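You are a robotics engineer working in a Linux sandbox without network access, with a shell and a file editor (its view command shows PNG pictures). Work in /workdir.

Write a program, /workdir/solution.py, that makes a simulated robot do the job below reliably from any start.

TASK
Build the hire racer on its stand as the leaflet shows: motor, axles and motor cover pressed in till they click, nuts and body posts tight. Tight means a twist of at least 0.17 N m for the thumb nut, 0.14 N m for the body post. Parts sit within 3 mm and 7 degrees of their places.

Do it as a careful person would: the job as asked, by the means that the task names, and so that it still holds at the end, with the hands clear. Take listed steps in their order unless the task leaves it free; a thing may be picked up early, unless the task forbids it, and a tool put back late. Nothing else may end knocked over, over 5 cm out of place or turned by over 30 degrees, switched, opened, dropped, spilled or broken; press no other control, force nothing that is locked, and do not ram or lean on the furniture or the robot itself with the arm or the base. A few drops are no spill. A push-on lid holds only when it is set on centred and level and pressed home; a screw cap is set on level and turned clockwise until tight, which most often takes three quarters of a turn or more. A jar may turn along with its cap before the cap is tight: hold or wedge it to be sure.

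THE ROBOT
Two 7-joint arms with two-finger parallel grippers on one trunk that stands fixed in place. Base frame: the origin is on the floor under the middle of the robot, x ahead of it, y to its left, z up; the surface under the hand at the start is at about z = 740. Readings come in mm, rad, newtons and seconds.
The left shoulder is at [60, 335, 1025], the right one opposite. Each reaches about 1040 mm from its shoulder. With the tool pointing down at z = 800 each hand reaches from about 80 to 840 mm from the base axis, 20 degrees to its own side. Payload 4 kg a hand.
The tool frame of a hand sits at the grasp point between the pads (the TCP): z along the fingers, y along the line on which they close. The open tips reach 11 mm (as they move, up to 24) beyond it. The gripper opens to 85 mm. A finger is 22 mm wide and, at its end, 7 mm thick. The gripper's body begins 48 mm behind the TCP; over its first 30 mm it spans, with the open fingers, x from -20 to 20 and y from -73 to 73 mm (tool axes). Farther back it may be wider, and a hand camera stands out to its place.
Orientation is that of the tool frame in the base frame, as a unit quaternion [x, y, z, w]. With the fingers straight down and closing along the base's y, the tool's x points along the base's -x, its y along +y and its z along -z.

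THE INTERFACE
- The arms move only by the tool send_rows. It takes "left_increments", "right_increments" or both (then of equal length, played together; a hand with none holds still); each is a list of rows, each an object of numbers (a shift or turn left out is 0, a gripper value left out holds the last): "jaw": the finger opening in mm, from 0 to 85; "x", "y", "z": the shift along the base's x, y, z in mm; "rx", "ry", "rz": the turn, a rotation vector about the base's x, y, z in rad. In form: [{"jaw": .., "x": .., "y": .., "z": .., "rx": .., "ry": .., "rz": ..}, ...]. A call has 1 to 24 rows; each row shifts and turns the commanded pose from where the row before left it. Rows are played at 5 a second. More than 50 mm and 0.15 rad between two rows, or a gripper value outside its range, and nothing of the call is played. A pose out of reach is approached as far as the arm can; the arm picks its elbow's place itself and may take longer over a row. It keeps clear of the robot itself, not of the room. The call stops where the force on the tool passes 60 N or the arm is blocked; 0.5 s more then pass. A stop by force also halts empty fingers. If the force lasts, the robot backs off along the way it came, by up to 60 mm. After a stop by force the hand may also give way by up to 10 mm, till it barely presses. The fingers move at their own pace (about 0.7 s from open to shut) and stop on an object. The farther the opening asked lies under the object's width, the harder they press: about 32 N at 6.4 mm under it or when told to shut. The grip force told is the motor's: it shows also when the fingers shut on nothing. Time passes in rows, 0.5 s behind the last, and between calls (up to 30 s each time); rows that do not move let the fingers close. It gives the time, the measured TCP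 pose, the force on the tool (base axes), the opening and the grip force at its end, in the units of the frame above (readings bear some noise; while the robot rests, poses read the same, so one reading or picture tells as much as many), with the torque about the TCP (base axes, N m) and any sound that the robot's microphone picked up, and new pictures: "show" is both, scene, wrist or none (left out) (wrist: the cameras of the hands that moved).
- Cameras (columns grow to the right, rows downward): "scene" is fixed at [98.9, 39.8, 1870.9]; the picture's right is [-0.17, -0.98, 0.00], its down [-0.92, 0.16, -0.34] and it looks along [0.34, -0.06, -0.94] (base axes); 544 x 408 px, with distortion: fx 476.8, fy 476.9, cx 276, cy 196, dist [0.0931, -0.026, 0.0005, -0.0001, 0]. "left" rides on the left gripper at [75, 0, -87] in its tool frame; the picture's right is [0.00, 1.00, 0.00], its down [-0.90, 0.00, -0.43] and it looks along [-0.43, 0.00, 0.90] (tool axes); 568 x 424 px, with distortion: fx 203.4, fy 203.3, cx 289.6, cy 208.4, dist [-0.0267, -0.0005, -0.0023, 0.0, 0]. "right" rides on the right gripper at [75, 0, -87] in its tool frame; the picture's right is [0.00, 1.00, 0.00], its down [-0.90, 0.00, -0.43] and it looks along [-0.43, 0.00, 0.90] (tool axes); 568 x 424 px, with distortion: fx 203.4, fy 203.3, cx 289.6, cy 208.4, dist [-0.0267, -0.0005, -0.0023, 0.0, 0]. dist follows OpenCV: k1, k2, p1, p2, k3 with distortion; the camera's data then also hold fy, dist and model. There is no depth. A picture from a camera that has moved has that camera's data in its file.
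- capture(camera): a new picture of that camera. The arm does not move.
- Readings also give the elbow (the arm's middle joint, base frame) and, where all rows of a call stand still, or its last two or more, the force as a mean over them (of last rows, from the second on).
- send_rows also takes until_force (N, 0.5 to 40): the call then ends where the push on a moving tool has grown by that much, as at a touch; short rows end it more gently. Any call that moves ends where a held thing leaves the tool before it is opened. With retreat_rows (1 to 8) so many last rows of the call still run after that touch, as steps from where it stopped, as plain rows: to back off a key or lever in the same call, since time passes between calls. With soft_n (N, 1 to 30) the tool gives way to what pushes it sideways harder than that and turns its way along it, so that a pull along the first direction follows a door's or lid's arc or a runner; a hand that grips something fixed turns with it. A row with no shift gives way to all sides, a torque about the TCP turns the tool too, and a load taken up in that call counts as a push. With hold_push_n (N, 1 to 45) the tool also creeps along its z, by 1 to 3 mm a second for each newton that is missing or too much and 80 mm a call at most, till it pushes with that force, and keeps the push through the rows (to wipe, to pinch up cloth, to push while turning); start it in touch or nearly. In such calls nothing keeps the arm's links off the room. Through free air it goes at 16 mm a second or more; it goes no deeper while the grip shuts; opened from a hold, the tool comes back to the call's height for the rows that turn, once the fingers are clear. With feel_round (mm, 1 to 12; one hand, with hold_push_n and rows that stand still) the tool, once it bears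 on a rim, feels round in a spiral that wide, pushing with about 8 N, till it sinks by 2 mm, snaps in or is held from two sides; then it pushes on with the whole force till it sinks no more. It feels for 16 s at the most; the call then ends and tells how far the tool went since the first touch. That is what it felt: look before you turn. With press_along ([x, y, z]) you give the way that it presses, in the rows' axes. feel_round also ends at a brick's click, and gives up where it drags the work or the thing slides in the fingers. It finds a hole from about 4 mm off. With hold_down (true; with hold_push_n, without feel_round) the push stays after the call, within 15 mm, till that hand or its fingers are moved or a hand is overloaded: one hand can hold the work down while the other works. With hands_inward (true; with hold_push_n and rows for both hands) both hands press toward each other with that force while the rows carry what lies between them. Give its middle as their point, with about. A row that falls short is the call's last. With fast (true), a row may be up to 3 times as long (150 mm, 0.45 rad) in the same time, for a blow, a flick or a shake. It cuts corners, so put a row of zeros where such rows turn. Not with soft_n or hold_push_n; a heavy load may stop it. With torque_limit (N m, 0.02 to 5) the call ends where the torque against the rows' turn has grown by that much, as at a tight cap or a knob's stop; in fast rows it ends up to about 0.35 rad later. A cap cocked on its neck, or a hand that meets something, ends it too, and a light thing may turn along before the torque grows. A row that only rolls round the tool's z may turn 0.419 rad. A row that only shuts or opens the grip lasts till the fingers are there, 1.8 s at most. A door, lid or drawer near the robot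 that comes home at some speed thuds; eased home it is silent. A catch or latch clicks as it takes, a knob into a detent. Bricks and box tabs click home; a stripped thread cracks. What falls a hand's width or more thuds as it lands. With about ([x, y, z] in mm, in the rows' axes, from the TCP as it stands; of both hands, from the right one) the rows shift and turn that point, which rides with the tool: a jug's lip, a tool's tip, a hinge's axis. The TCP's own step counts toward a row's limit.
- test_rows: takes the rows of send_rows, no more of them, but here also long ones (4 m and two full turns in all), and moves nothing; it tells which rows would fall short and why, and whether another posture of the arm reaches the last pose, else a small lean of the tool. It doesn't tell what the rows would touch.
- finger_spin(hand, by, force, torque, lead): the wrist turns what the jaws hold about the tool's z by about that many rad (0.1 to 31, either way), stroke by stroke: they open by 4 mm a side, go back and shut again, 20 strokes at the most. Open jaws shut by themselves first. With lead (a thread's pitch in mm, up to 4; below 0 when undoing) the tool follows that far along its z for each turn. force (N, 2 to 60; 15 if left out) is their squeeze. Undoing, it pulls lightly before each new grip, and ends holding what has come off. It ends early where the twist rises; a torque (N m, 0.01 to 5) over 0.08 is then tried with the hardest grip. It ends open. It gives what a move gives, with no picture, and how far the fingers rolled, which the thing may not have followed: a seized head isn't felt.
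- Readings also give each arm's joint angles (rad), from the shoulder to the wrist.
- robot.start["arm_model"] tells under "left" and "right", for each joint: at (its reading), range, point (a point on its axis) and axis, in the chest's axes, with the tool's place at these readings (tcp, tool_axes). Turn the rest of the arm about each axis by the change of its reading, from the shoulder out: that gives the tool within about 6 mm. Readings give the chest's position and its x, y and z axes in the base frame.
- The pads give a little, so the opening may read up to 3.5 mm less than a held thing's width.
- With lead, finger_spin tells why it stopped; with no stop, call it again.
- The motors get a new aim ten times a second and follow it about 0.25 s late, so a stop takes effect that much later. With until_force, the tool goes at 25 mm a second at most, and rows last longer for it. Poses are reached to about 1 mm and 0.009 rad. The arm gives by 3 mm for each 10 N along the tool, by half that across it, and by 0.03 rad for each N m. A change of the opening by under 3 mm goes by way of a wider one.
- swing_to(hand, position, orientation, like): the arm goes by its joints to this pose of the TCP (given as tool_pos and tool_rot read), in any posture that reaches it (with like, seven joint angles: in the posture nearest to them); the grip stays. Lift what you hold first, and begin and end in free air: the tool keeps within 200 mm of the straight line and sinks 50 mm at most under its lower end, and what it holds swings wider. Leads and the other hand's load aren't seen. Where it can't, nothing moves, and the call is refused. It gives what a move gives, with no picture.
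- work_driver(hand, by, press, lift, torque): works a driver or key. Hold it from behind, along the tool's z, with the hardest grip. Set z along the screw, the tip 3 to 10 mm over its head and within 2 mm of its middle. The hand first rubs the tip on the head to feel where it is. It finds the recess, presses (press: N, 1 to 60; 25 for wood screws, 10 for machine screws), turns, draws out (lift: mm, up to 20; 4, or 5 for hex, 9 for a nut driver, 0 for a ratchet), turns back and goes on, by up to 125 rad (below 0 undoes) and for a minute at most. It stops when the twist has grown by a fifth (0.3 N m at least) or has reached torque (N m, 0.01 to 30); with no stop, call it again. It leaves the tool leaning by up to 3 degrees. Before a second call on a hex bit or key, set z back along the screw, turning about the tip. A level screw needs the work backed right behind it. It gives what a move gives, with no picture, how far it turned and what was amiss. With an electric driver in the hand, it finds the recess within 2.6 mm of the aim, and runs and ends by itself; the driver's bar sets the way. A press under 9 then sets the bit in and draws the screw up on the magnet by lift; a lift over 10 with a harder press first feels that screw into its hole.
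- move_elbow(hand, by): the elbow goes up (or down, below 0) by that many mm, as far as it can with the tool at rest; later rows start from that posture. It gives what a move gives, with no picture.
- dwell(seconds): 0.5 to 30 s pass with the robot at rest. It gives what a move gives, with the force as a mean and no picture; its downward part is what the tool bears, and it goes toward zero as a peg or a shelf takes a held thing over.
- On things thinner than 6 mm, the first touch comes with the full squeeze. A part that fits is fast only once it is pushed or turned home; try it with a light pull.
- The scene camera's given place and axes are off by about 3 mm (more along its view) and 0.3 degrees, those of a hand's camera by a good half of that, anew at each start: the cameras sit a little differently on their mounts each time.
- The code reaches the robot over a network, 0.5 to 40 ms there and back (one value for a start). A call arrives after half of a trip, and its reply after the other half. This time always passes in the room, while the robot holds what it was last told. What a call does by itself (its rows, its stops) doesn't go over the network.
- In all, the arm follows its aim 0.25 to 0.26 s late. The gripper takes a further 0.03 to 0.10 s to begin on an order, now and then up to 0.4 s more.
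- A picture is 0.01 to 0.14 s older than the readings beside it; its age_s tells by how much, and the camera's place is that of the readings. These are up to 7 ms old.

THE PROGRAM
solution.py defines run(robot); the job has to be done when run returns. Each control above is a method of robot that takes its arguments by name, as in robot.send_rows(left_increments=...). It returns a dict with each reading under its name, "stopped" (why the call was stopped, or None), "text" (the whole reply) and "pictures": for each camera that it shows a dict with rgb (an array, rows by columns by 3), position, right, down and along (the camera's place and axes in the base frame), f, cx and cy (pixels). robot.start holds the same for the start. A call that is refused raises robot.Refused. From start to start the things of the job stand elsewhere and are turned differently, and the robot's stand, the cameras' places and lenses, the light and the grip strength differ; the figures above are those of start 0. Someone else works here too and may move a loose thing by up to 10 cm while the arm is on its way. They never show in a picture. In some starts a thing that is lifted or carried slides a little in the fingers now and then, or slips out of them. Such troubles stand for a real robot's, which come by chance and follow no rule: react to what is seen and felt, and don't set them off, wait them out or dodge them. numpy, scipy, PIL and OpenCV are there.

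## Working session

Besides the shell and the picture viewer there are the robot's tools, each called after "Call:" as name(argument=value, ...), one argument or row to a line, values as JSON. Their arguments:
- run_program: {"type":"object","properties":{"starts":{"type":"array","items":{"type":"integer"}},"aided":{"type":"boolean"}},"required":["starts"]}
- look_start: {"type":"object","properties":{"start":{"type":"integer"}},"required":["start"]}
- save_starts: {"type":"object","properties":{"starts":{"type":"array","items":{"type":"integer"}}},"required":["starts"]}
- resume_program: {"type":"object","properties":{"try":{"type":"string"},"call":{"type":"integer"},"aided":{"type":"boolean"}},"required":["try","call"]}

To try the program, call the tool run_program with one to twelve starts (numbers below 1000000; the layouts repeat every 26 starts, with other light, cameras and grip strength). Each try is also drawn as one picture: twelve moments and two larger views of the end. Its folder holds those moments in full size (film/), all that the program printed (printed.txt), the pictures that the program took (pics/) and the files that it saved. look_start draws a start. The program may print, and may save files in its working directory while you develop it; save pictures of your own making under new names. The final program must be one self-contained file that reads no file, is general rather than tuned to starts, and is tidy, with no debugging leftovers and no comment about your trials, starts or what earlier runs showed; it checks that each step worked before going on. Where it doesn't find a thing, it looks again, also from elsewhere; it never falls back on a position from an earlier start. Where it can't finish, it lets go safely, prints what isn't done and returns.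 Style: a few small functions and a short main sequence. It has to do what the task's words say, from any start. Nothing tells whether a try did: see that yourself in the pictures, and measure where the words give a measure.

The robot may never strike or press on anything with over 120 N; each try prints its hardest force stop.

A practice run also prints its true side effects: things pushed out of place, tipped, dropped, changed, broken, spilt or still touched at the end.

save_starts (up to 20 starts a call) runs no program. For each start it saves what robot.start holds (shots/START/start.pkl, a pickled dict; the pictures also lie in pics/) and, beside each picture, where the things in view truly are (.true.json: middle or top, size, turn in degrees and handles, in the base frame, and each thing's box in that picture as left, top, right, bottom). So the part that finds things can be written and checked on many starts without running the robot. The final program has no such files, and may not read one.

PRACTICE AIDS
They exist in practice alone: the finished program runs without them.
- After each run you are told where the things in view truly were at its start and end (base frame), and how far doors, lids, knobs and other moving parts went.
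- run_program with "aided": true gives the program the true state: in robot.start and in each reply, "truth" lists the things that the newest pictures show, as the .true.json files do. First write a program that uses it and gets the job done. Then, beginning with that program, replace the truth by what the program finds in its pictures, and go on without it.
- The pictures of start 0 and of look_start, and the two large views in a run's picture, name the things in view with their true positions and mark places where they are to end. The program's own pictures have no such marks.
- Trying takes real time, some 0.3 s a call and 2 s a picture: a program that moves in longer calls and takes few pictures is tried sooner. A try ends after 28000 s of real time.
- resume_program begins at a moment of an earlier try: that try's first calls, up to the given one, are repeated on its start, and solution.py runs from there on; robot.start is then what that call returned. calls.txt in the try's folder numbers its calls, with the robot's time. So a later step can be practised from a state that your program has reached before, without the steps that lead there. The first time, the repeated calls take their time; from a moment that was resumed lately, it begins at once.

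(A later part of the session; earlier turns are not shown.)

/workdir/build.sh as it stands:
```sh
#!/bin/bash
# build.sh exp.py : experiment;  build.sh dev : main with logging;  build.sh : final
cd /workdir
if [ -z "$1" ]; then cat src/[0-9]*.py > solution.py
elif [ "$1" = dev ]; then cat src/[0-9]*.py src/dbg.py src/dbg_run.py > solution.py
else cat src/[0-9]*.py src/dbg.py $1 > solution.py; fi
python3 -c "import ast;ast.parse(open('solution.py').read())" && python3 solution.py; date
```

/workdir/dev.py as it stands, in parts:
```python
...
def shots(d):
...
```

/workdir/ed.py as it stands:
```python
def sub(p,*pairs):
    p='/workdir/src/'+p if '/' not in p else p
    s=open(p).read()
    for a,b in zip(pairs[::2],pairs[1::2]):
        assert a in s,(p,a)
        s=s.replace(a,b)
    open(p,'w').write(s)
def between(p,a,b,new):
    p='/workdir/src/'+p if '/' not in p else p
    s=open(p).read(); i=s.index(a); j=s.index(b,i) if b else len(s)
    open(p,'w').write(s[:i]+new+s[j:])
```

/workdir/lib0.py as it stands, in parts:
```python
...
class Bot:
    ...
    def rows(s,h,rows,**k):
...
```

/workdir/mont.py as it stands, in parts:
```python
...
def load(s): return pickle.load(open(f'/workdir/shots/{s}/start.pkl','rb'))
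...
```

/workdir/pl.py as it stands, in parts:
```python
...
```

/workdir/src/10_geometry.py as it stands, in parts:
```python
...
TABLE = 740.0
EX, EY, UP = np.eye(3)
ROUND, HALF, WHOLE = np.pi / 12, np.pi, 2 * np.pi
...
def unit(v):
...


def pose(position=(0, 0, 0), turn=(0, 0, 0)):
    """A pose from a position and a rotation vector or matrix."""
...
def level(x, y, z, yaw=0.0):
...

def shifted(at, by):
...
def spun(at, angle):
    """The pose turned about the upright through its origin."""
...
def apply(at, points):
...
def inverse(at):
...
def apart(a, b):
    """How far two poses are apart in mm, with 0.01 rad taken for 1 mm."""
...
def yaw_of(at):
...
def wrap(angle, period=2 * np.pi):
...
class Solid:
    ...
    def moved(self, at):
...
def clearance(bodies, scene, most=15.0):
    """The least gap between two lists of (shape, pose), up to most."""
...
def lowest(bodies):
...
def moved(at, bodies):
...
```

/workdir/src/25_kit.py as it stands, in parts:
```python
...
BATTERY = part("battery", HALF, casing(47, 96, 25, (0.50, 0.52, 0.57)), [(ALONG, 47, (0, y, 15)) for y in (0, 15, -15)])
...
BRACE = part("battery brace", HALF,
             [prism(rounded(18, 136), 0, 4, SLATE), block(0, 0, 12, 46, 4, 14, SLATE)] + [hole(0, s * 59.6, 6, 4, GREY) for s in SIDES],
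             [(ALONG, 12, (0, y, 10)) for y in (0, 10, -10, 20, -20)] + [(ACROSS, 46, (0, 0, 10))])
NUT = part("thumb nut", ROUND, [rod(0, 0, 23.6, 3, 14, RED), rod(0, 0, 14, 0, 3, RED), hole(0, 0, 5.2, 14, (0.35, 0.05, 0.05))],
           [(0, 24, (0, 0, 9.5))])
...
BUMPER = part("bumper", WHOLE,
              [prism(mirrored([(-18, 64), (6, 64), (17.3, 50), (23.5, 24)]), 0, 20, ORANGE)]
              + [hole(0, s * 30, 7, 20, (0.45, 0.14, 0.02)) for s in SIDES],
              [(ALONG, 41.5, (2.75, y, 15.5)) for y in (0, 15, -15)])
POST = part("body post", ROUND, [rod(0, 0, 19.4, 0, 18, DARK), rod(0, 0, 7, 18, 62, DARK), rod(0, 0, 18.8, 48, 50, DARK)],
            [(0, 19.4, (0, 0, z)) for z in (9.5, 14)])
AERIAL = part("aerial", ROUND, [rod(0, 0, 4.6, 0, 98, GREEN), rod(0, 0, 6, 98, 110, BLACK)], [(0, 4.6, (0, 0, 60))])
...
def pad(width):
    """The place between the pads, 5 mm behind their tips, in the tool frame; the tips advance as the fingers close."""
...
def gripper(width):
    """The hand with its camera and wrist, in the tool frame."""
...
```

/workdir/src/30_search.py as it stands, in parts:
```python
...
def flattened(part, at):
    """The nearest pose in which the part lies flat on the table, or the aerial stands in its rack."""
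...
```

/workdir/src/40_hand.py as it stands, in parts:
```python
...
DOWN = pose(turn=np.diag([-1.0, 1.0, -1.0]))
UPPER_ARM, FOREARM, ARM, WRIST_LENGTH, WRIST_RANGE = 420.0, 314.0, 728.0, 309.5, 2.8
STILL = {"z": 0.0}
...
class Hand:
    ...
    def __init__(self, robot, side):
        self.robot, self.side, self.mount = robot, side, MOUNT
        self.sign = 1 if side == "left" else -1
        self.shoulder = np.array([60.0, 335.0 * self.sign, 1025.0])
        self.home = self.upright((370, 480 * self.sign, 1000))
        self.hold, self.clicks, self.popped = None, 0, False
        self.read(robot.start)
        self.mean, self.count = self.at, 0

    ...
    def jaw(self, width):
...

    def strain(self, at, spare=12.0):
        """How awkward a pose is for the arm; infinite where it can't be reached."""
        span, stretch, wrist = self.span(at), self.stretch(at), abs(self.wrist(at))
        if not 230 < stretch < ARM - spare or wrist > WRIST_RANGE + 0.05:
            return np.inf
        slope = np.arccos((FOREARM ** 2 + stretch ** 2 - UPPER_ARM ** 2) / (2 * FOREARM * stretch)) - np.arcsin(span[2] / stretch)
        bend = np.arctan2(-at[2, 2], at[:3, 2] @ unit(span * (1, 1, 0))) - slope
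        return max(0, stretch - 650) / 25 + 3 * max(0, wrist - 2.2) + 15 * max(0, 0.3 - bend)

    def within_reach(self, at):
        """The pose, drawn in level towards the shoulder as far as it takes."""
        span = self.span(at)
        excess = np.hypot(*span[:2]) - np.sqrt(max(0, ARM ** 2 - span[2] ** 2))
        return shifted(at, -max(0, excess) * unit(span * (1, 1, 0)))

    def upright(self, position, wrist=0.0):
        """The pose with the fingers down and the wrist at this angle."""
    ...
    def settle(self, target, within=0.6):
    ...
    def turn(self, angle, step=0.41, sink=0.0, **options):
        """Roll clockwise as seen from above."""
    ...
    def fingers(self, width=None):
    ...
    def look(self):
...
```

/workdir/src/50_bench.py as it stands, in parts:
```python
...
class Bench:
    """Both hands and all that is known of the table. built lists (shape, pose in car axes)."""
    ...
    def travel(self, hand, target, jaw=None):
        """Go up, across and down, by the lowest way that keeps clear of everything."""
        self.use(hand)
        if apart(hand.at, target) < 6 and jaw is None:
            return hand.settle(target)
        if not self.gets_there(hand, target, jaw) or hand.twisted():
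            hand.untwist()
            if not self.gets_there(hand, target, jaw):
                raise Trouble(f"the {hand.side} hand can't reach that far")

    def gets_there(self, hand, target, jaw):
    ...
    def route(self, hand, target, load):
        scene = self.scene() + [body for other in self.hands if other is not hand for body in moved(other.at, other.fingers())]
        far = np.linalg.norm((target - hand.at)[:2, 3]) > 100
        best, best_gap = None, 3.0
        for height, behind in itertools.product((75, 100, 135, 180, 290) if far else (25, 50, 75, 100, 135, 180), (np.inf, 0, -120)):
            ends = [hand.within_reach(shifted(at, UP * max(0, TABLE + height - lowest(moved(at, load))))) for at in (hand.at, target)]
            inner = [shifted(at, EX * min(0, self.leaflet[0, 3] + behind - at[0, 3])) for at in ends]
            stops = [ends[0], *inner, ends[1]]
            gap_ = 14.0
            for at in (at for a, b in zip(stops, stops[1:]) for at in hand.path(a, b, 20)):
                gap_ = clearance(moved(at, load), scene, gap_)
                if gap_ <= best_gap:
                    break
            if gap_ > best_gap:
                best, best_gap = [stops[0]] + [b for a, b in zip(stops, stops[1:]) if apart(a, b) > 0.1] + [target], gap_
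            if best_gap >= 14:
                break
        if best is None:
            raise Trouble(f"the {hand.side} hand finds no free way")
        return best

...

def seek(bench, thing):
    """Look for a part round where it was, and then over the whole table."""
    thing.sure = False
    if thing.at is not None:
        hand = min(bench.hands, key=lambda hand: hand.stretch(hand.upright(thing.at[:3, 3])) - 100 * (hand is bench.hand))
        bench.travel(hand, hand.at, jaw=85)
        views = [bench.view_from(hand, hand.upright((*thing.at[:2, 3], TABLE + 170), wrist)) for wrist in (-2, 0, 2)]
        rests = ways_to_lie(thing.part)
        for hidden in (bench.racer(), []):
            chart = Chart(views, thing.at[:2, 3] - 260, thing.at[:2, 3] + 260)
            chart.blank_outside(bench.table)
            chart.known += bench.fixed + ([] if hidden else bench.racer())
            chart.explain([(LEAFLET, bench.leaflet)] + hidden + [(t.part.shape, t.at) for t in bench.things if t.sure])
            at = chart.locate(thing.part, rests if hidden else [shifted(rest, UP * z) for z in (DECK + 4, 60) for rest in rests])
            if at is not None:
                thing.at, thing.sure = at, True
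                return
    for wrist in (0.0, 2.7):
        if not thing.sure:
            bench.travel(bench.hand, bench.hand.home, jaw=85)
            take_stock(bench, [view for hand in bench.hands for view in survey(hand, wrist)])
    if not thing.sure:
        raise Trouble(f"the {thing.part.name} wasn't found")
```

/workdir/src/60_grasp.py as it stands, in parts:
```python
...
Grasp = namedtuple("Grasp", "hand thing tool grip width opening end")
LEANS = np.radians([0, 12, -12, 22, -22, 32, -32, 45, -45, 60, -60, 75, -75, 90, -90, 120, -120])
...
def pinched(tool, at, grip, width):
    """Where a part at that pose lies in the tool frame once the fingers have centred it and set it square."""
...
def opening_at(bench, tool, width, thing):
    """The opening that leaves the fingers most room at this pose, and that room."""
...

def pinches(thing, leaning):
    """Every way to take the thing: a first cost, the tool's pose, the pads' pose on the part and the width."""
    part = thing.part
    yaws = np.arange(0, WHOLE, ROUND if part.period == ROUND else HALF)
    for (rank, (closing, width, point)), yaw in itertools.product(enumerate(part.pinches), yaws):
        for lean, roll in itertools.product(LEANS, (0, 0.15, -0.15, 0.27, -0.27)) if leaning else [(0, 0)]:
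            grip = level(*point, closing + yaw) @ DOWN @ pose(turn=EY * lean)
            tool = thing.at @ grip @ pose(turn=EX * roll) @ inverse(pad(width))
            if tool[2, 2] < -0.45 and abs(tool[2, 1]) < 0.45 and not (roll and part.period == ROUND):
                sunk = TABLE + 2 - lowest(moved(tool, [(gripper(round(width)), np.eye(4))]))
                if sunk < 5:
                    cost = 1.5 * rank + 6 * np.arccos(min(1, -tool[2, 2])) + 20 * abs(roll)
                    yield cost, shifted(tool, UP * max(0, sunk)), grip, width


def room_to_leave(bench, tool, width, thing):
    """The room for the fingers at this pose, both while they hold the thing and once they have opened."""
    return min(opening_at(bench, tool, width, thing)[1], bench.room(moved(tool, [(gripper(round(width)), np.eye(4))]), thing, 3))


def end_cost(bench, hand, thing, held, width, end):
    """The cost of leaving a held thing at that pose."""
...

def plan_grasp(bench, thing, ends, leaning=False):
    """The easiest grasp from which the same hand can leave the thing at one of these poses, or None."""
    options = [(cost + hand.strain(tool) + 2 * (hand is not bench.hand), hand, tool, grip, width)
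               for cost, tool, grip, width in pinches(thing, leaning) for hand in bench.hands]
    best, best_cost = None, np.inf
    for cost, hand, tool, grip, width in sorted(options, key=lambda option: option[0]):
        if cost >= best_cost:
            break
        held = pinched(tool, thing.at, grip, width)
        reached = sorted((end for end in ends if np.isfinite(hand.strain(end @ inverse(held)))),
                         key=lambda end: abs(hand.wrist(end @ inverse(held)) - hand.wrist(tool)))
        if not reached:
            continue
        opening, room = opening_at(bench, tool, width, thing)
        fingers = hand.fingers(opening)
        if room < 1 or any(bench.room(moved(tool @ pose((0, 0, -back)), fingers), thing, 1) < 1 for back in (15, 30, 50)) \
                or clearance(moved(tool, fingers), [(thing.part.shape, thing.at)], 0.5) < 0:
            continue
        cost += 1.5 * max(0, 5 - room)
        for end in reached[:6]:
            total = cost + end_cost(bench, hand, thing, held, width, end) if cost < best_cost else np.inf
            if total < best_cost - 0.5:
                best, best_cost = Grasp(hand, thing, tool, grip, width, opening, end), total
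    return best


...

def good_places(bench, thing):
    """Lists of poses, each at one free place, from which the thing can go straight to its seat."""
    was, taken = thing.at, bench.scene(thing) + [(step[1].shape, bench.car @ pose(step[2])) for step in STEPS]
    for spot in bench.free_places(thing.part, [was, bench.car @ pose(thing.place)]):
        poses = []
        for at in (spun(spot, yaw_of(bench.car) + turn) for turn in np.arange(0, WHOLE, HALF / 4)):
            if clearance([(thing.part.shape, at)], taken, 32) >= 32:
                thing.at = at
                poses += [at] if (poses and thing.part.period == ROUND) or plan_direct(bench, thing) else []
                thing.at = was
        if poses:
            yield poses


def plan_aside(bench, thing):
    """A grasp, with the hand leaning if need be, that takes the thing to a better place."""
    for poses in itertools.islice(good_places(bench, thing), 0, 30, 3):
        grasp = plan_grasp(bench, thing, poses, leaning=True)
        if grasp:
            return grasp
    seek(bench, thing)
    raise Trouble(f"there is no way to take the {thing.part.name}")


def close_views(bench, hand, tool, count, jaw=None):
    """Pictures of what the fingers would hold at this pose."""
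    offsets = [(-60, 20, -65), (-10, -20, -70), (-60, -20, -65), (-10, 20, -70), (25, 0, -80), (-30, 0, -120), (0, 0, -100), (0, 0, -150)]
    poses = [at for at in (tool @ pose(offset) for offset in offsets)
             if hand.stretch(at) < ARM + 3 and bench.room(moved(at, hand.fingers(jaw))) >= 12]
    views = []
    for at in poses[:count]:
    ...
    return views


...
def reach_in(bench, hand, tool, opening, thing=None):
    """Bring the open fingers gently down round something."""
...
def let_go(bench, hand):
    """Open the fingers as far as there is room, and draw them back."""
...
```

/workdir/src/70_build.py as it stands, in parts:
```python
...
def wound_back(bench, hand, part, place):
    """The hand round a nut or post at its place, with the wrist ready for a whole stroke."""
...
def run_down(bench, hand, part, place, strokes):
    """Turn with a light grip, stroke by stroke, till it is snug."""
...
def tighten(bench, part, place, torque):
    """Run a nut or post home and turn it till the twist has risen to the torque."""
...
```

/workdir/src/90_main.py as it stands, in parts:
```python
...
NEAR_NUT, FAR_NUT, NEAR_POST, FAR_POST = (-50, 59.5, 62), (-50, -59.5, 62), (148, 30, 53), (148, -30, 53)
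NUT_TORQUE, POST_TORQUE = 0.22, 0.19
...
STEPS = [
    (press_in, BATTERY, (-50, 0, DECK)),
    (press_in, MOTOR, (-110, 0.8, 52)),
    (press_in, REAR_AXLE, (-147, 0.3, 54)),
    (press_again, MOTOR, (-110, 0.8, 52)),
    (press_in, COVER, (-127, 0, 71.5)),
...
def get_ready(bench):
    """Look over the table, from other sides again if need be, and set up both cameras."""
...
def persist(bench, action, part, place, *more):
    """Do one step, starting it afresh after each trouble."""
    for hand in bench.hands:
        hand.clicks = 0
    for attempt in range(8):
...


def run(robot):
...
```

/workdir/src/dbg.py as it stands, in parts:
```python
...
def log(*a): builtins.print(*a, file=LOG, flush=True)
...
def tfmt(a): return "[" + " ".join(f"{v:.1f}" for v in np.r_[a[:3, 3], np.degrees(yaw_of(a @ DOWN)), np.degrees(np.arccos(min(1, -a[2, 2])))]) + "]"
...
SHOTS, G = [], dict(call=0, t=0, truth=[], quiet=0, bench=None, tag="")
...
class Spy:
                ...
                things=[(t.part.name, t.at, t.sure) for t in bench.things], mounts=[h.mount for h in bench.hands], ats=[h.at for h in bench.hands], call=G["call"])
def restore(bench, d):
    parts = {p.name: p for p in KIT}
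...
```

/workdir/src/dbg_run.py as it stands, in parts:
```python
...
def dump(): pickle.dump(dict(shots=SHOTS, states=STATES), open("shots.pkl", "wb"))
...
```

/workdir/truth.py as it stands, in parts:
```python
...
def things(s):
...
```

```bash
cd /workdir && cat t4.py dev.py | head -70; cat > t10.py <<'EOF'
from dev import *
import collections
class R: start=pickle.load(open('shots/0/start.pkl','rb'))
D=pickle.load(open('runs/021_start121/shots.pkl','rb'))
b=Bench(R); restore(b,D['states'][1])
thing=[t for t in b.things if t.part is NUT][1]
for est in ([430.2,-48.3,747.8,3.7,3.8,0.3],[429.9,-47.9,748.0,5.8,4.1,0.4],[430,-49,748,0,0,0]):
  thing.at=pose(est[:3],np.radians(est[3:]))
  c=collections.Counter(); rows=[]
  t0=time.time()
  for cost,tool,grip,width in pinches(thing,True):
    hs=[h.side for h in b.hands if np.isfinite(h.strain(tool))]
    if not hs: c['reach']+=1; continue
    opening,room=opening_at(b,tool,width,thing)
    f=b.hands[0].fingers(opening)
    back=min(b.room(moved(tool@pose((0,0,-k)),f),thing,1) for k in (15,30,50))
    own=clearance(moved(tool,f),[(NUT.shape,thing.at)],0.5)
    rows.append((round(room,1),round(back,1),round(own,1),opening,tfmt(tool),hs))
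  print(est,c,len(rows),time.time()-t0)
  for r in sorted(rows,key=lambda r:-r[0])[:6]: print('  ',r)
EOF
OMP_NUM_THREADS=1 python3 t10.py
```

```text
# check states[0] of survey runs against truth, and run the planner offline from them
from pl import *
import dev
def conf(b,g): return True
def aside(b,t):
    g=plan_aside(b,t); OUT.append(f"aside({t.part.name} {g.hand.side[0]} lean {np.degrees(np.arccos(min(1,-g.tool[2,2]))):.0f} open+{g.opening-g.width:.0f} {t.at[:2,3].round()}->{g.end[:2,3].round()})"); t.at=g.end; b.hand=g.hand
def pick(b,g):
    b.hand=g.hand; held=pinched(g.tool,g.thing.at,g.grip,g.width); o,r=opening_at(b,g.end@inverse(held),g.width,g.thing); b.t=g.thing
    if (r<1.1 and g.thing.part not in(BUMPER,REAR_AXLE)) or r<-.5 or g.opening<g.width+10: OUT.append(f"{g.thing.part.name} {g.hand.side[0]} w{g.width} open+{g.opening-g.width:.0f} endroom {r:.1f}")
def nseek(b,t): raise Trouble('seek '+t.part.name)
dev.confirm,dev.set_aside,dev.pick_up,dev.seek=conf,aside,pick,nseek
for run in sys.argv[1:]:
    s=int(run.split('start')[1])%26
    d=pickle.load(open(f'runs/{run}/shots.pkl','rb'))['states'][0]
    b=Bench(Fake(s)); restore(b,d); G['truth']=things(s); OUT=[]; t0=time.time()
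    for h in b.hands: h.at=h.home; h.roll=0
    for t in b.things:
        if not t.sure: OUT.append('MISSING '+t.part.name); continue
        T=[x for x in G['truth'] if x['name']==TRUE[t.part.name][0]]
        c=apply(t.at,t.part.shape.middle); x=min(T,key=lambda x:np.linalg.norm(c-x['centre']))
        tilt=np.degrees(np.arccos(t.at[2,2])); yaw=np.degrees(wrap(yaw_of(t.at)-np.radians(x['yaw']+TRUE[t.part.name][1]),t.part.period)) if t.part.period>1 else 0
        if np.linalg.norm(c-x['centre'])>3.5 or tilt>3 or abs(yaw)>4 or (x['tilt']>3 and t.part not in (MOTOR,REAR_AXLE,FRONT_AXLE)): OUT.append(f"[{t.part.name} {err(t.part,t.at)} mytilt {tilt:.0f}]")
    for action,part,place,*more in STEPS:
        if action is tighten: continue
        try: fetch(b,part,place)
        except Trouble as e: OUT.append('NOWAY '+str(e)); b.t=next(t for t in b.things if t.part is part)
        record(b,b.t,pose(place))
    print(s,round(time.time()-t0),'; '.join(OUT),flush=True)
import glob,sys,pickle,time,types,os
for f in sorted(glob.glob('/workdir/src/[0-9]*.py')): exec(compile(open(f).read(),f,'exec'))
from mont import montage,save,bright
def overlay(view,scene,zoom=4,box=None,pad=12,others=[]):
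    P=[]
    for k,(sh,at) in enumerate(scene):
        o=scene[:k]+scene[k+1:]+others
        i,px,n,st=visible_edges(view,sh,at,o); P.append(px)
    P=np.vstack(P)
    if box is None:
        if not len(P): return np.zeros((10,10,3),np.uint8)
        box=(*np.maximum(P.min(0)-pad,0).astype(int),*(P.max(0)+pad).astype(int))
    im=view.rgb[box[1]:box[3],box[0]:box[2]].astype(np.uint8)
    if zoom>20: zoom=zoom/max(im.shape[:2])
    im=bright(cv2.resize(im,None,fx=zoom,fy=zoom,interpolation=cv2.INTER_CUBIC))
    for q in (P-box[:2]+.5)*zoom-.5: cv2.circle(im,tuple(np.round(q*16).astype(int).tolist()),12,(0,255,0),-1,cv2.LINE_AA,4)
    return im
def mk(s,d=None):
    L=s['lens']; rgb=s['rgb'] if 'rgb' in s else cv2.imread(s['file'])[...,::-1]
    v=View(dict(rgb=rgb,f=L[0,0],fy=L[1,1],cx=L[0,2],cy=L[1,2],dist=s['dist']),s['tool'],inverse(s['tool'])@s['at'],[(gripper(round(s['width'])),s['tool'])])
    v.side=s['side']; v.t=s['t']; v.tag=s['tag']; v.width=s['width']; v.s=s; return v
def shots(d):
    D=pickle.load(open(d+'/shots.pkl','rb'))
    F=sorted(glob.glob(d+'/pics/*.png'),key=lambda f:int(os.path.basename(f).split('_')[0]))
    F=[f for f in F if 'scene' not in f and not os.path.basename(f).startswith('000_')]
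    for s,f in zip(D['shots'],F): s['file']=f
    return D
def loadrun(d,pick=None):
    D=shots(d)
    return [mk(s,d) for k,s in enumerate(D['shots']) if pick is None or k in pick],D
class Fake:
    Refused=KeyError
    def __init__(self,s): self.start=pickle.load(open(f'/workdir/shots/{s}/start.pkl','rb'))
def fmt(a): return np.round(np.r_[a[:3, 3], np.degrees(Rotation.from_matrix(a[:3, :3]).as_rotvec())], 1).tolist()
PARTS={p.name:p for p in KIT}; SHAPES={p.name:p.shape for p in KIT}
np.set_printoptions(precision=2,suppress=True,linewidth=160)Traceback (most recent call last):
  File "/workdir/t10.py", line 5, in <module>
    b=Bench(R); restore(b,D['states'][1])
                ^^^^^^^
NameError: name 'restore' is not defined
```

```bash
cd /workdir && cat pl.py; sed -i 's/from dev import \*/from pl import */' t10.py && OMP_NUM_THREADS=1 python3 t10.py
```

```text
import dev
from dev import *
from truth import *
exec(open('src/dbg.py').read().replace('LOG = open("log.txt", "w")','LOG=sys.stdout'))
def mkbench(s,upto=0):
    T=things(s); b=Bench(Fake(s)); d=pickle.load(open(f'v/bench{s}.pkl','rb'))
    things_=[]; seen={}
    for p in KIT:
        k=seen.get(p.name,0); seen[p.name]=k+1
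        things_.append((p.name,true_poses(globals(),T,p.name)[k],True))
    restore(b,dict(car=d['car'],leaflet=d['leaflet'],table=d['table'],strangers=d['strangers'],fixed=[d['car'],d['rack']],built=[],hand=0,things=things_,mounts=[MOUNT]*2))
    for h in b.hands: h.at=h.home; h.roll=0
    for action,part,place,*more in STEPS[:upto]:
        if action is not tighten: record(b,next(t for t in b.things if t.part is part),pose(place))
    return b
def who(b,bodies,but=None,most=4):
    out=[]
    for sh,at in b.scene(but):
        c=clearance(bodies,[(sh,at)],most)
        if c<most: out.append((NAMES.get(id(sh),'stand' if sh is STAND else 'leaflet' if sh is LEAFLET else 'stranger'),round(c,1)))
    return out
[430.2, -48.3, 747.8, 3.7, 3.8, 0.3] Counter({'reach': 1}) 225 3.8009114265441895
   (np.float64(0.6), 1, 0.5, 40, '[421.8 -50.0 774.1 -0.8 28.4]', ['left', 'right'])
   (np.float64(0.6), 1, 0.5, 40, '[421.8 -50.0 774.1 179.2 28.4]', ['left', 'right'])
   (np.float64(0.0), np.float64(0.4), 0.5, 28.4, '[424.9 -50.1 775.4 -0.4 18.6]', ['left', 'right'])
   (np.float64(0.0), np.float64(0.4), 0.5, 28.4, '[424.9 -50.1 775.4 179.6 18.6]', ['left', 'right'])
   (np.float64(-0.8), np.float64(0.6), 0.5, 31.0, '[418.7 -46.4 771.8 164.2 40.4]', ['left', 'right'])
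   (np.float64(-0.9), np.float64(-1.2), 0.5, 35.0, '[433.9 -56.9 774.4 104.8 26.7]', ['left', 'right'])
[429.9, -47.9, 748.0, 5.8, 4.1, 0.4] Counter({'reach': 1}) 222 3.8481075763702393
   (np.float64(0.1), 1, 0.5, 40, '[421.6 -50.6 774.2 -1.3 28.5]', ['left', 'right'])
   (np.float64(0.1), 1, 0.5, 40, '[421.6 -50.6 774.2 178.7 28.5]', ['left', 'right'])
   (np.float64(-0.0), np.float64(0.7), 0.5, 28.4, '[424.7 -50.7 775.5 -0.7 18.8]', ['left', 'right'])
   (np.float64(-0.0), np.float64(0.7), 0.5, 28.4, '[424.7 -50.7 775.5 179.3 18.8]', ['left', 'right'])
   (np.float64(-0.9), np.float64(-1.4), 0.5, 28.4, '[433.7 -57.5 774.2 104.9 28.8]', ['left', 'right'])
   (np.float64(-0.9), np.float64(-1.4), 0.5, 28.4, '[433.7 -57.5 774.2 -75.1 28.8]', ['left', 'right'])
[430, -49, 748, 0, 0, 0] Counter({'reach': 2}) 238 4.041433334350586
   (np.float64(1.7), 1, 0.5, 40, '[419.9 -49.0 773.7 0.0 32.0]', ['left', 'right'])
   (np.float64(1.7), 1, 0.5, 40, '[419.9 -49.0 773.7 180.0 32.0]', ['left', 'right'])
   (np.float64(1.6), 1, 0.5, 40, '[422.8 -49.0 775.2 0.0 22.0]', ['left', 'right'])
   (np.float64(1.6), 1, 0.5, 40, '[422.8 -49.0 775.2 180.0 22.0]', ['left', 'right'])
   (np.float64(-0.0), np.float64(0.2), 0.5, 40, '[426.0 -49.0 776.2 0.0 12.0]', ['left', 'right'])
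   (np.float64(-0.0), np.float64(0.2), 0.5, 40, '[426.0 -49.0 776.2 180.0 12.0]', ['left', 'right'])
```

```bash
cd /workdir && cat t3.py; ls v/*.pkl | tr '\n' ' '; python3 - <<'EOF'
from ed import *
between('60_grasp.py', 'def pinches(', 'def room_to_leave(', '''def pinches(thing, leaning):
    """Every way to take the thing: a first cost, the tool's pose, the pads' pose on the part and the width.

    A leaning hand may also swerve: sideways on a round part, and by rolling on any other.
    """
    part = thing.part
    yaws = np.arange(0, WHOLE, ROUND if part.period == ROUND else HALF)
    for (rank, (closing, width, point)), yaw in itertools.product(enumerate(part.pinches), yaws):
        for lean, swerve in itertools.product(LEANS, (0, 0.15, -0.15, 0.27, -0.27)) if leaning else [(0, 0)]:
            grip = level(*point, closing + yaw) @ DOWN @ pose(turn=EY * lean)
            tool = thing.at @ grip @ (pose(EX * 22 * swerve) if part.period == ROUND else pose(turn=EX * swerve)) @ inverse(pad(width))
            if tool[2, 2] < -0.45 and abs(tool[2, 1]) < 0.45:
                sunk = TABLE + 2 - lowest(moved(tool, [(gripper(round(width)), np.eye(4))]))
                if sunk < 5:
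                    cost = 1.5 * rank + 6 * np.arccos(min(1, -tool[2, 2])) + 20 * abs(swerve)
                    yield cost, shifted(tool, UP * max(0, sunk)), grip, width


''')
between('60_grasp.py', 'def plan_grasp(', 'def good_places(', '''def access(bench, thing, tool, width):
    """The opening with which the fingers get round the thing at this pose, and the cost of a tight squeeze."""
    opening, room = opening_at(bench, tool, width, thing)
    fingers = [(gripper(round(opening)), np.eye(4))]
    free = (room >= 1 and all(bench.room(moved(tool @ pose((0, 0, -back)), fingers), thing, 1) >= 1 for back in (15, 30, 50))
            and clearance(moved(tool, fingers), [(thing.part.shape, thing.at)], 0.5) >= 0)
    return opening, 1.5 * max(0, 5 - room) if free else np.inf


def plan_grasp(bench, thing, choices, leaning=False):
    """The easiest grasp from which the same hand can leave the thing at a pose from one of these lists, or None."""
    ways = list(pinches(thing, leaning))
    options = sorted(((way[0] + hand.strain(way[1]) + 2 * (hand is not bench.hand), index, hand)
                      for index, way in enumerate(ways) for hand in bench.hands), key=lambda option: option[0])
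    access_to = functools.cache(lambda index: access(bench, thing, ways[index][1], ways[index][3]))
    best, best_cost = None, np.inf
    for ends in itertools.takewhile(lambda _: best is None, choices):
        for cost, index, hand in itertools.takewhile(lambda option: option[0] < best_cost, options):
            _, tool, grip, width = ways[index]
            opening, squeeze = access_to(index)
            if cost + squeeze >= best_cost:
                continue
            held = pinched(tool, thing.at, grip, width)
            reached = sorted((end for end in ends if np.isfinite(hand.strain(end @ inverse(held)))),
                             key=lambda end: abs(hand.wrist(end @ inverse(held)) - hand.wrist(tool)))
            for end in reached[:6]:
                total = cost + squeeze + end_cost(bench, hand, thing, held, width, end)
                if total < best_cost - 0.5:
                    best, best_cost = Grasp(hand, thing, tool, grip, width, opening, end), total
    return best


def plan_direct(bench, thing):
    """A grasp that takes the thing straight to its seat: only from lying true, and with the hand upright."""
    seats = [[spun(bench.car @ pose(thing.place), turn) for turn in np.arange(0, WHOLE, thing.part.period)]]
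    if thing.part is AERIAL:
        return plan_grasp(bench, thing, seats) or plan_grasp(bench, thing, seats, leaning=True)
    if thing.at[2, 2] > 0.9 and apart(flattened(thing.part, thing.at), thing.at) < 1:
        return plan_grasp(bench, thing, seats)
    return None


''')
between('60_grasp.py', '    for poses in itertools.islice(good_places(bench, thing), 0, 30, 3):', '    seek(bench, thing)', '''    grasp = plan_grasp(bench, thing, itertools.islice(good_places(bench, thing), 0, 30, 3), leaning=True)
    if grasp:
        return grasp
''')
sub('60_grasp.py', 'if hand.stretch(at) < ARM + 3 and', 'if hand.reaches(at) and')
sub('40_hand.py', '''    def strain(self, at, spare=12.0):
        """How awkward a pose is for the arm; infinite where it can't be reached."""
        span, stretch, wrist = self.span(at), self.stretch(at), abs(self.wrist(at))
        if not 230 < stretch < ARM - spare or wrist > WRIST_RANGE + 0.05:
            return np.inf
''', '''    def reaches(self, at, spare=-3.0):
        """Whether the wrist is within the arm's range, clear of the other arm, and not where the arm has failed before."""
        span = self.span(at)
        return (FOLDED + spare < np.linalg.norm(span) < ARM - spare
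                and np.hypot(span[0], span[1] + 2 * self.shoulder[1]) > 210 + 3 * spare
                and all(np.linalg.norm(span - missed) > 30 + 6 * spare for missed in self.missed))

    def strain(self, at):
        """How awkward a pose is for the arm; infinite where it can't be reached."""
        span, stretch, wrist = self.span(at), self.stretch(at), abs(self.wrist(at))
        if not self.reaches(at, 12) or wrist > WRIST_RANGE + 0.05:
            return np.inf
''', 'UPPER_ARM, FOREARM, ARM, WRIST_LENGTH, WRIST_RANGE = 420.0, 314.0, 728.0, 309.5, 2.8', 'UPPER_ARM, FOREARM, FOLDED, ARM, WRIST_LENGTH, WRIST_RANGE = 420.0, 314.0, 235.0, 728.0, 309.5, 2.8',
'''        """The pose, drawn in level towards the shoulder as far as it takes."""
        span = self.span(at)
        excess = np.hypot(*span[:2]) - np.sqrt(max(0, ARM ** 2 - span[2] ** 2))
        return shifted(at, -max(0, excess) * unit(span * (1, 1, 0)))
''', '''        """The pose, moved level towards the shoulder or away from it as far as it takes."""
        span = self.span(at)
        out = np.hypot(*span[:2])
        least, most = (np.sqrt(max(0, limit ** 2 - span[2] ** 2)) for limit in (FOLDED, ARM))
        return shifted(at, (np.clip(out, least, most) - out) * unit(span * (1, 1, 0)))
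''', 'self.hold, self.clicks, self.popped = None, 0, False', 'self.hold, self.clicks, self.popped, self.missed = None, 0, False, []')
sub('50_bench.py', '''            if not self.gets_there(hand, target, jaw):
                raise''', '''            if not self.gets_there(hand, target, jaw):
                hand.missed.append(hand.span(target))
                raise''', '''(np.inf, 0, -120)):''', '''(None, 0, -120)):''',
'''            inner = [shifted(at, EX * min(0, self.leaflet[0, 3] + behind - at[0, 3])) for at in ends]
''', '''            inner = [] if behind is None else [shifted(at, EX * (np.clip(at[0, 3], 330, self.leaflet[0, 3] + behind) - at[0, 3])) for at in ends]
''', '''                gap_ = clearance(moved(at, load), scene, gap_)
''', '''                gap_ = clearance(moved(at, load), scene, gap_ if hand.reaches(at) else min(gap_, 4))
''')
sub('dbg.py', 'def restore(', '''def record(bench, thing, seat):
    bench.things.remove(thing); bench.built.append((thing.part.shape, seat))
def restore(''')
EOF
sed -i 's/if action is tighten: continue/if action in (tighten, press_again): continue/' t4.py t3.py; sed -i 's/if action is not tighten:/if action not in (tighten, press_again):/' pl.py;  OMP_NUM_THREADS=1 python3 t10.py
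```

```text
# offline planner test with true poses
from pl import *
import dev
def conf(b,g): return True
def aside(b,t):
    g=plan_aside(b,t); OUT.append(f"aside({t.part.name} {g.hand.side[0]} lean {np.degrees(np.arccos(min(1,-g.tool[2,2]))):.0f} open+{g.opening-g.width:.0f} {t.at[:2,3].round()}->{g.end[:2,3].round()})"); t.at=g.end; b.hand=g.hand
def pick(b,g):
    b.hand=g.hand; held=pinched(g.tool,g.thing.at,g.grip,g.width); o,r=opening_at(b,g.end@inverse(held),g.width,g.thing); b.t=g.thing
    if (r<1.1 and g.thing.part not in(BUMPER,REAR_AXLE)) or r<-.5 or g.opening<g.width+10: OUT.append(f"{g.thing.part.name} {g.hand.side[0]} w{g.width} open+{g.opening-g.width:.0f} endroom {r:.1f}")
dev.confirm,dev.set_aside,dev.pick_up=conf,aside,pick
for s in map(int,sys.argv[1:]):
    b=mkbench(s); OUT=[]; t0=time.time()
    for action,part,place,*more in STEPS:
        if action is tighten: continue
        try: fetch(b,part,place)
        except Trouble as e: OUT.append('NOWAY '+str(e)); b.t=next(t for t in b.things if t.part is part)
        record(b,b.t,pose(place))
    print(s,round(time.time()-t0),'; '.join(OUT),flush=True)
v/bench0.pkl v/bench1.pkl v/bench10.pkl v/bench11.pkl v/bench2.pkl v/bench3.pkl v/bench4.pkl v/bench5.pkl v/bench6.pkl v/bench7.pkl v/bench8.pkl v/bench9.pkl v/state12.pkl v/state13.pkl v/state14.pkl v/state15.pkl v/state16.pkl v/state17.pkl v/state18.pkl v/state19.pkl v/state20.pkl v/state21.pkl v/state22.pkl v/state23.pkl [430.2, -48.3, 747.8, 3.7, 3.8, 0.3] Counter({'reach': 33}) 1100 17.836771249771118
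   (np.float64(2.9), 1, 0.5, 40, '[422.2 -50.1 775.3 -0.1 9.0]', ['left', 'right'])
   (np.float64(2.9), 1, 0.5, 40, '[422.2 -50.1 775.3 179.9 9.0]', ['left', 'right'])
   (np.float64(1.8), 1, 0.5, 40, '[421.7 -50.0 774.4 -0.4 18.6]', ['left', 'right'])
   (np.float64(1.8), 1, 0.5, 40, '[419.2 -50.0 773.5 -0.4 18.6]', ['left', 'right'])
   (np.float64(1.8), 1, 0.5, 40, '[421.7 -50.0 774.4 179.6 18.6]', ['left', 'right'])
   (np.float64(1.8), 1, 0.5, 40, '[419.2 -50.0 773.5 179.6 18.6]', ['left', 'right'])
[429.9, -47.9, 748.0, 5.8, 4.1, 0.4] Counter({'reach': 34}) 1082 17.27927041053772
   (np.float64(2.2), 1, 0.5, 40, '[422.1 -50.7 775.5 -0.2 9.8]', ['left', 'right'])
   (np.float64(2.2), 1, 0.5, 40, '[422.1 -50.7 775.5 179.8 9.8]', ['left', 'right'])
   (np.float64(1.7), 1, 0.5, 40, '[424.7 -50.7 775.8 -0.2 9.8]', ['left', 'right'])
   (np.float64(1.7), 1, 0.5, 40, '[424.7 -50.7 775.8 179.8 9.8]', ['left', 'right'])
   (np.float64(1.4), 1, 0.5, 40, '[421.6 -50.6 774.5 -0.7 18.8]', ['left', 'right'])
   (np.float64(1.4), 1, 0.5, 40, '[421.6 -50.6 774.5 179.3 18.8]', ['left', 'right'])
[430, -49, 748, 0, 0, 0] Counter({'reach': 40}) 1160 18.68536067008972
   (np.float64(4.5), 1, 0.5, 40, '[420.2 -49.0 775.0 0.0 12.0]', ['left', 'right'])
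   (np.float64(4.5), 1, 0.5, 40, '[420.2 -49.0 775.0 180.0 12.0]', ['left', 'right'])
   (np.float64(3.3), 1, 0.5, 40, '[417.3 -49.0 773.0 0.0 22.0]', ['left', 'right'])
   (np.float64(3.3), 1, 0.5, 40, '[417.3 -49.0 773.0 180.0 22.0]', ['left', 'right'])
   (np.float64(3.1), 1, 0.5, 40, '[422.8 -49.0 775.5 0.0 12.0]', ['left', 'right'])
   (np.float64(3.1), 1, 0.5, 40, '[422.8 -49.0 775.5 180.0 12.0]', ['left', 'right'])
```

```bash
cd /workdir && python3 - <<'EOF'
from ed import *
sub('60_grasp.py', '''            and clearance(moved(tool, fingers), [(thing.part.shape, thing.at)], 0.5) >= 0)
''', '''            and bench.room(moved(tool, [(gripper(round(width)), np.eye(4))]), thing, 1) > -0.5
            and clearance(moved(tool, fingers), [(thing.part.shape, thing.at)], 0.5) >= 0)
''')
sub('90_main.py', 'hand.clicks = 0', 'hand.clicks, hand.missed = 0, []')
sub('/workdir/t4.py', "d=pickle.load(open(f'runs/{run}/shots.pkl','rb'))['states'][0]", "d=pickle.load(open(f'v/state{s}.pkl','rb')) if run.startswith('start') else pickle.load(open(f'runs/{run}/shots.pkl','rb'))['states'][0]")
EOF
(OMP_NUM_THREADS=1 timeout 560 python3 t3.py 0 1 2 3 4 5 6 7 8 9 10 11 > v/t3.txt 2>&1 &) ; OMP_NUM_THREADS=1 timeout 560 python3 t4.py start12 start13 start14 start15 start16 start17 start18 start19 start20 start21 start22 start23 018_start76 021_start120 021_start121 > v/t4.txt 2>&1; cat v/t3.txt v/t4.txt | cut -c1-700
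```

```text
0 19 aside(front axle l lean 0 open+16 [396. -85.]->[400. 325.]); aside(motor cover r lean 12 open+16 [ 776. -408.]->[ 500. -300.]); battery brace l w12 open+7 endroom 6.3
1 49 aside(thumb nut r lean 0 open+16 [ 675. -114.]->[ 475. -175.]); aside(thumb nut r lean 22 open+16 [ 839. -180.]->[ 575. -175.]); aside(body post r lean 12 open+16 [ 755. -158.]->[450.  25.]); aside(body post r lean 0 open+16 [ 656. -382.]->[ 550. -175.])
2 7 
3 73 aside(motor cover r lean 0 open+16 [667. -57.]->[ 450. -200.]); aside(body post r lean 0 open+16 [ 671. -158.]->[425. 175.]); aside(body post l lean 12 open+16 [ 623. -163.]->[650. 275.]); aside(receiver l lean 32 open+16 [845. 290.]->[650. 350.]); aside(battery brace l lean 0 open+7 [445. 127.]->[ 450. -175.]); aside(bumper l lean 0 open+16 [666. 134.]->[600. 325.])
4 77 aside(front axle l lean 0 open+16 [448.  -2.]->[525. 350.]); aside(body post r lean 0 open+16 [ 645. -162.]->[450.  25.]); aside(bumper l lean 12 open+16 [811. 367.]->[650. 275.]); aside(body post r lean 0 open+16 [ 631. -442.]->[ 550. -175.])
5 27 aside(front axle r lean 0 open+16 [ 450. -200.]->[450. 225.]); aside(receiver l lean 12 open+16 [759. 186.]->[675. 250.]); aside(thumb nut r lean 12 open+16 [ 782. -490.]->[ 600. -300.])
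6 23 aside(receiver l lean 9 open+16 [785. 189.]->[650. 275.]); aside(bumper l lean 12 open+16 [791. 319.]->[650. 250.]); aside(body post r lean 0 open+16 [ 539. -277.]->[450. -75.])
7 22 aside(battery l lean 15 open+16 [811. 187.]->[675. 300.]); aside(motor cover r lean 0 open+16 [ 494. -217.]->[ 525. -300.]); aside(transponder l lean 22 open+16 [723.  15.]->[675. -25.]); aside(thumb nut r lean 12 open+16 [732. -84.]->[ 675. -275.])
/workdir/t4.py:21: RuntimeWarning: invalid value encountered in arccos
  tilt=np.degrees(np.arccos(t.at[2,2])); yaw=np.degrees(wrap(yaw_of(t.at)-np.radians(x['yaw']+TRUE[t.part.name][1]),t.part.period)) if t.part.period>1 else 0
12 59 aside(battery brace r lean 0 open+16 [ 550. -216.]->[ 575. -325.]); aside(motor cover r lean 32 open+16 [ 839. -431.]->[ 600. -425.]); aside(bumper l lean 12 open+16 [787. 282.]->[650. 200.]); aside(body post r lean 22 open+16 [ 824. -327.]->[ 500. -125.])
13 13 [thumb nut err=[0.2 -0.4 -0.8] yaw 0.0 truetilt 19 mytilt 18]; aside(thumb nut r lean 30 open+16 [ 478. -183.]->[350.  25.]); aside(servo l lean 12 open+16 [704. 255.]->[550. 225.]); battery brace l w12 open+4 endroom 6.3
14 57 [body post err=[-0.8 -1.0 -1.2] yaw 0.0 truetilt 87 mytilt 90]; aside(transponder r lean 0 open+16 [ 524. -216.]->[500. -50.]); aside(body post r lean 0 open+16 [ 519. -290.]->[ 525. -350.]); aside(thumb nut r lean 12 open+16 [ 784. -257.]->[ 625. -325.]); aside(thumb nut r lean 12 open+16 [ 794. -409.]->[ 625. -325.]); aside(body post r lean 45 open+16 [ 673. -394.]->[ 625. -325.])
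15 15 motor l w35.5 open+7 endroom 2.2; aside(body post r lean 0 open+16 [ 588. -349.]->[ 525. -175.])
16 26 [thumb nut err=[2.3 -0.2 -2.0] yaw 0.0 truetilt 20 mytilt 0]; aside(thumb nut r lean 32 open+11 [ 476. -205.]->[ 525. -375.]); aside(speed controller r lean 22 open+16 [231. 306.]->[300. 100.]); aside(body post r lean 12 open+16 [ 268. -357.]->[ 300. -150.])
17 17 [thumb nut err=[0.1 -0.8 -0.4] yaw 0.0 truetilt 0 mytilt 5]; aside(thumb nut l lean 16 open+16 [432. -50.]->[ 400. -175.])
18 7 aside(thumb nut r lean 0 open+16 [ 617. -195.]->[ 400. -275.])
19 3 
20 8 aside(thumb nut r lean 0 open+16 [ 431. -107.]->[ 475. -175.])
21 8 aside(thumb nut r lean 12 open+16 [ 793. -299.]->[ 525. -225.])
22 3 aside(servo l lean 22 open+16 [284. 383.]->[350. 275.])
23 19 [transponder err=[-0.4 -1.0 0.1] yaw -4.9 truetilt 0 mytilt 0]; aside(thumb nut l lean 0 open+16 [426. -74.]->[350.  75.]); aside(body post r lean 0 open+16 [ 719. -222.]->[ 525. -175.])
24 35 aside(battery l lean 9 open+16 [791. 334.]->[425. 225.]); motor l w35.5 open+7 endroom 2.2; aside(front axle l lean 0 open+16 [444. -11.]->[ 450. -200.]); aside(bumper l lean 0 open+16 [614. 378.]->[600. 325.]); aside(body post r lean 0 open+16 [ 399. -395.]->[ 425. -100.]); aside(body post l lean 12 open+16 [ 465. -262.]->[450. -25.])
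16 18 [thumb nut err=[-0.1 0.3 -0.4] yaw 0.0 truetilt 20 mytilt 21]; aside(thumb nut r lean 32 open+11 [ 471. -205.]->[ 525. -375.]); aside(speed controller r lean 22 open+16 [230. 307.]->[300. 100.]); transponder r w16 open+4 endroom 2.1; aside(body post r lean 12 open+16 [ 267. -357.]->[ 300. -150.])
17 24 [thumb nut err=[0.2 0.5 -0.2] yaw 0.0 truetilt 0 mytilt 8]; aside(thumb nut l lean 17 open+16 [432. -48.]->[ 400. -175.])
```

```bash
cd /workdir && cat v/t3.txt | tail -n +9 | cut -c1-600; python3 - <<'EOF'
import pickle
for s in (18,19,22,20): print(s, pickle.load(open(f'v/state{s}.pkl','rb'))['car'][:2,3].round())
print(pickle.load(open('v/bench2.pkl','rb'))['car'][:2,3].round())
EOF
```

```text
8 39 aside(motor cover r lean 12 open+16 [697.  -9.]->[ 525. -250.]); aside(body post r lean 0 open+16 [ 607. -320.]->[450. -75.])
18 [520. -50.]
19 [470.  50.]
22 [420. -50.]
20 [520.  50.]
[468.  51.]
```

```bash
cd /workdir && cat > exp4.py <<'EOF'

def true_yaw(bench, hand, part, place):
    hand.look(); T = G["truth"]; T = T.get("things", []) if isinstance(T, dict) else T
    c = apply(bench.car, place)
    T = [t for t in T if t["name"] == part.name]
    t = min(T, key=lambda t: np.linalg.norm(c[:2] - t["centre"][:2]))
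    return t["yaw"], t["centre"][2]
def curve(bench, part, place, limits, step):
    hand = min(bench.hands, key=lambda hand: hand.strain(wound_back(bench, hand, part, place)) + (hand is not bench.hand))
    start = wound_back(bench, hand, part, place); w = part.pinches[0][1]
    reach_in(bench, hand, start, w + 12)
    hand.jaw(0); y0, z = true_yaw(bench, hand, part, place); slips = 0
    for L in limits:
        if hand.sign * hand.wrist(hand.at) > 1.7:
            hand.jaw(w + 9); hand.turn(-WRIST_RANGE - hand.sign * (hand.roll + wrap(hand.wrist(hand.at) - hand.roll))); hand.settle(start, 1.2); hand.jaw(0)
        a = yaw_of(hand.at @ DOWN)
        stopped = hand.turn(23.5 * step, step, torque_limit=L)
        y, z = true_yaw(bench, hand, part, place)
        log(f"CURVE {part.name} L={L} step {step} hand {np.degrees(wrap(a - yaw_of(hand.at @ DOWN))):.1f} true {np.degrees(wrap(np.radians(y0 - y))):.0f} z {z} {'stop' if stopped else 'NO STOP'}")
        y0 = y
    let_go(bench, hand)
def snug(bench, part, place):
    hand = min(bench.hands, key=lambda hand: hand.strain(wound_back(bench, hand, part, place)) + (hand is not bench.hand))
    reach_in(bench, hand, wound_back(bench, hand, part, place), part.pinches[0][1] + 12)
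    run_down(bench, hand, part, place, 3); let_go(bench, hand)
def run(robot):
    robot = Spy(robot); bench = G["bench"] = Bench(robot)
    get_ready(bench)
    try:
        if bench.car[1, 3] > 0:
            for s in STEPS:
                if s[1] in (BATTERY, BRACE) or s[0] is start_thread and s[1] is NUT: persist(bench, *s)
            tighten(bench, NUT, FAR_NUT, NUT_TORQUE)
            snug(bench, NUT, NEAR_NUT)
            curve(bench, NUT, NEAR_NUT, (.08, .08, .1, .1, .12, .12, .14, .16, .18, .18, .2, .22, .22, .22, .17, .25, .28), .04)
            curve(bench, NUT, FAR_NUT, (.1, .13, .15, .17, .19, .21, .23, .25, .28, .31, .35, .4, .45, .5, .6, .7), .02)
        else:
            for s in STEPS:
                if s[1] is BUMPER or s[0] is start_thread and s[1] is POST: persist(bench, *s)
            tighten(bench, POST, FAR_POST, POST_TORQUE)
            snug(bench, POST, NEAR_POST)
            curve(bench, POST, NEAR_POST, (.08, .08, .1, .1, .12, .12, .14, .16, .16, .19, .19, .19, .14, .22, .25), .04)
            curve(bench, POST, FAR_POST, (.1, .12, .14, .16, .18, .2, .22, .25, .28, .31, .35, .4, .45, .5, .6), .02)
    except Exception:
        log(traceback.format_exc())
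    pickle.dump(dict(shots=SHOTS, states={}), open("shots.pkl", "wb"))
EOF
./build.sh exp4.py; cat v/t3.txt | tail -n +10 | cut -c1-600
```

```text
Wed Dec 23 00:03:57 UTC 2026
9 8 aside(motor cover r lean 12 open+16 [ 787. -529.]->[ 550. -375.])
10 12 aside(body post r lean 0 open+16 [ 520. -281.]->[ 350. -325.])
```

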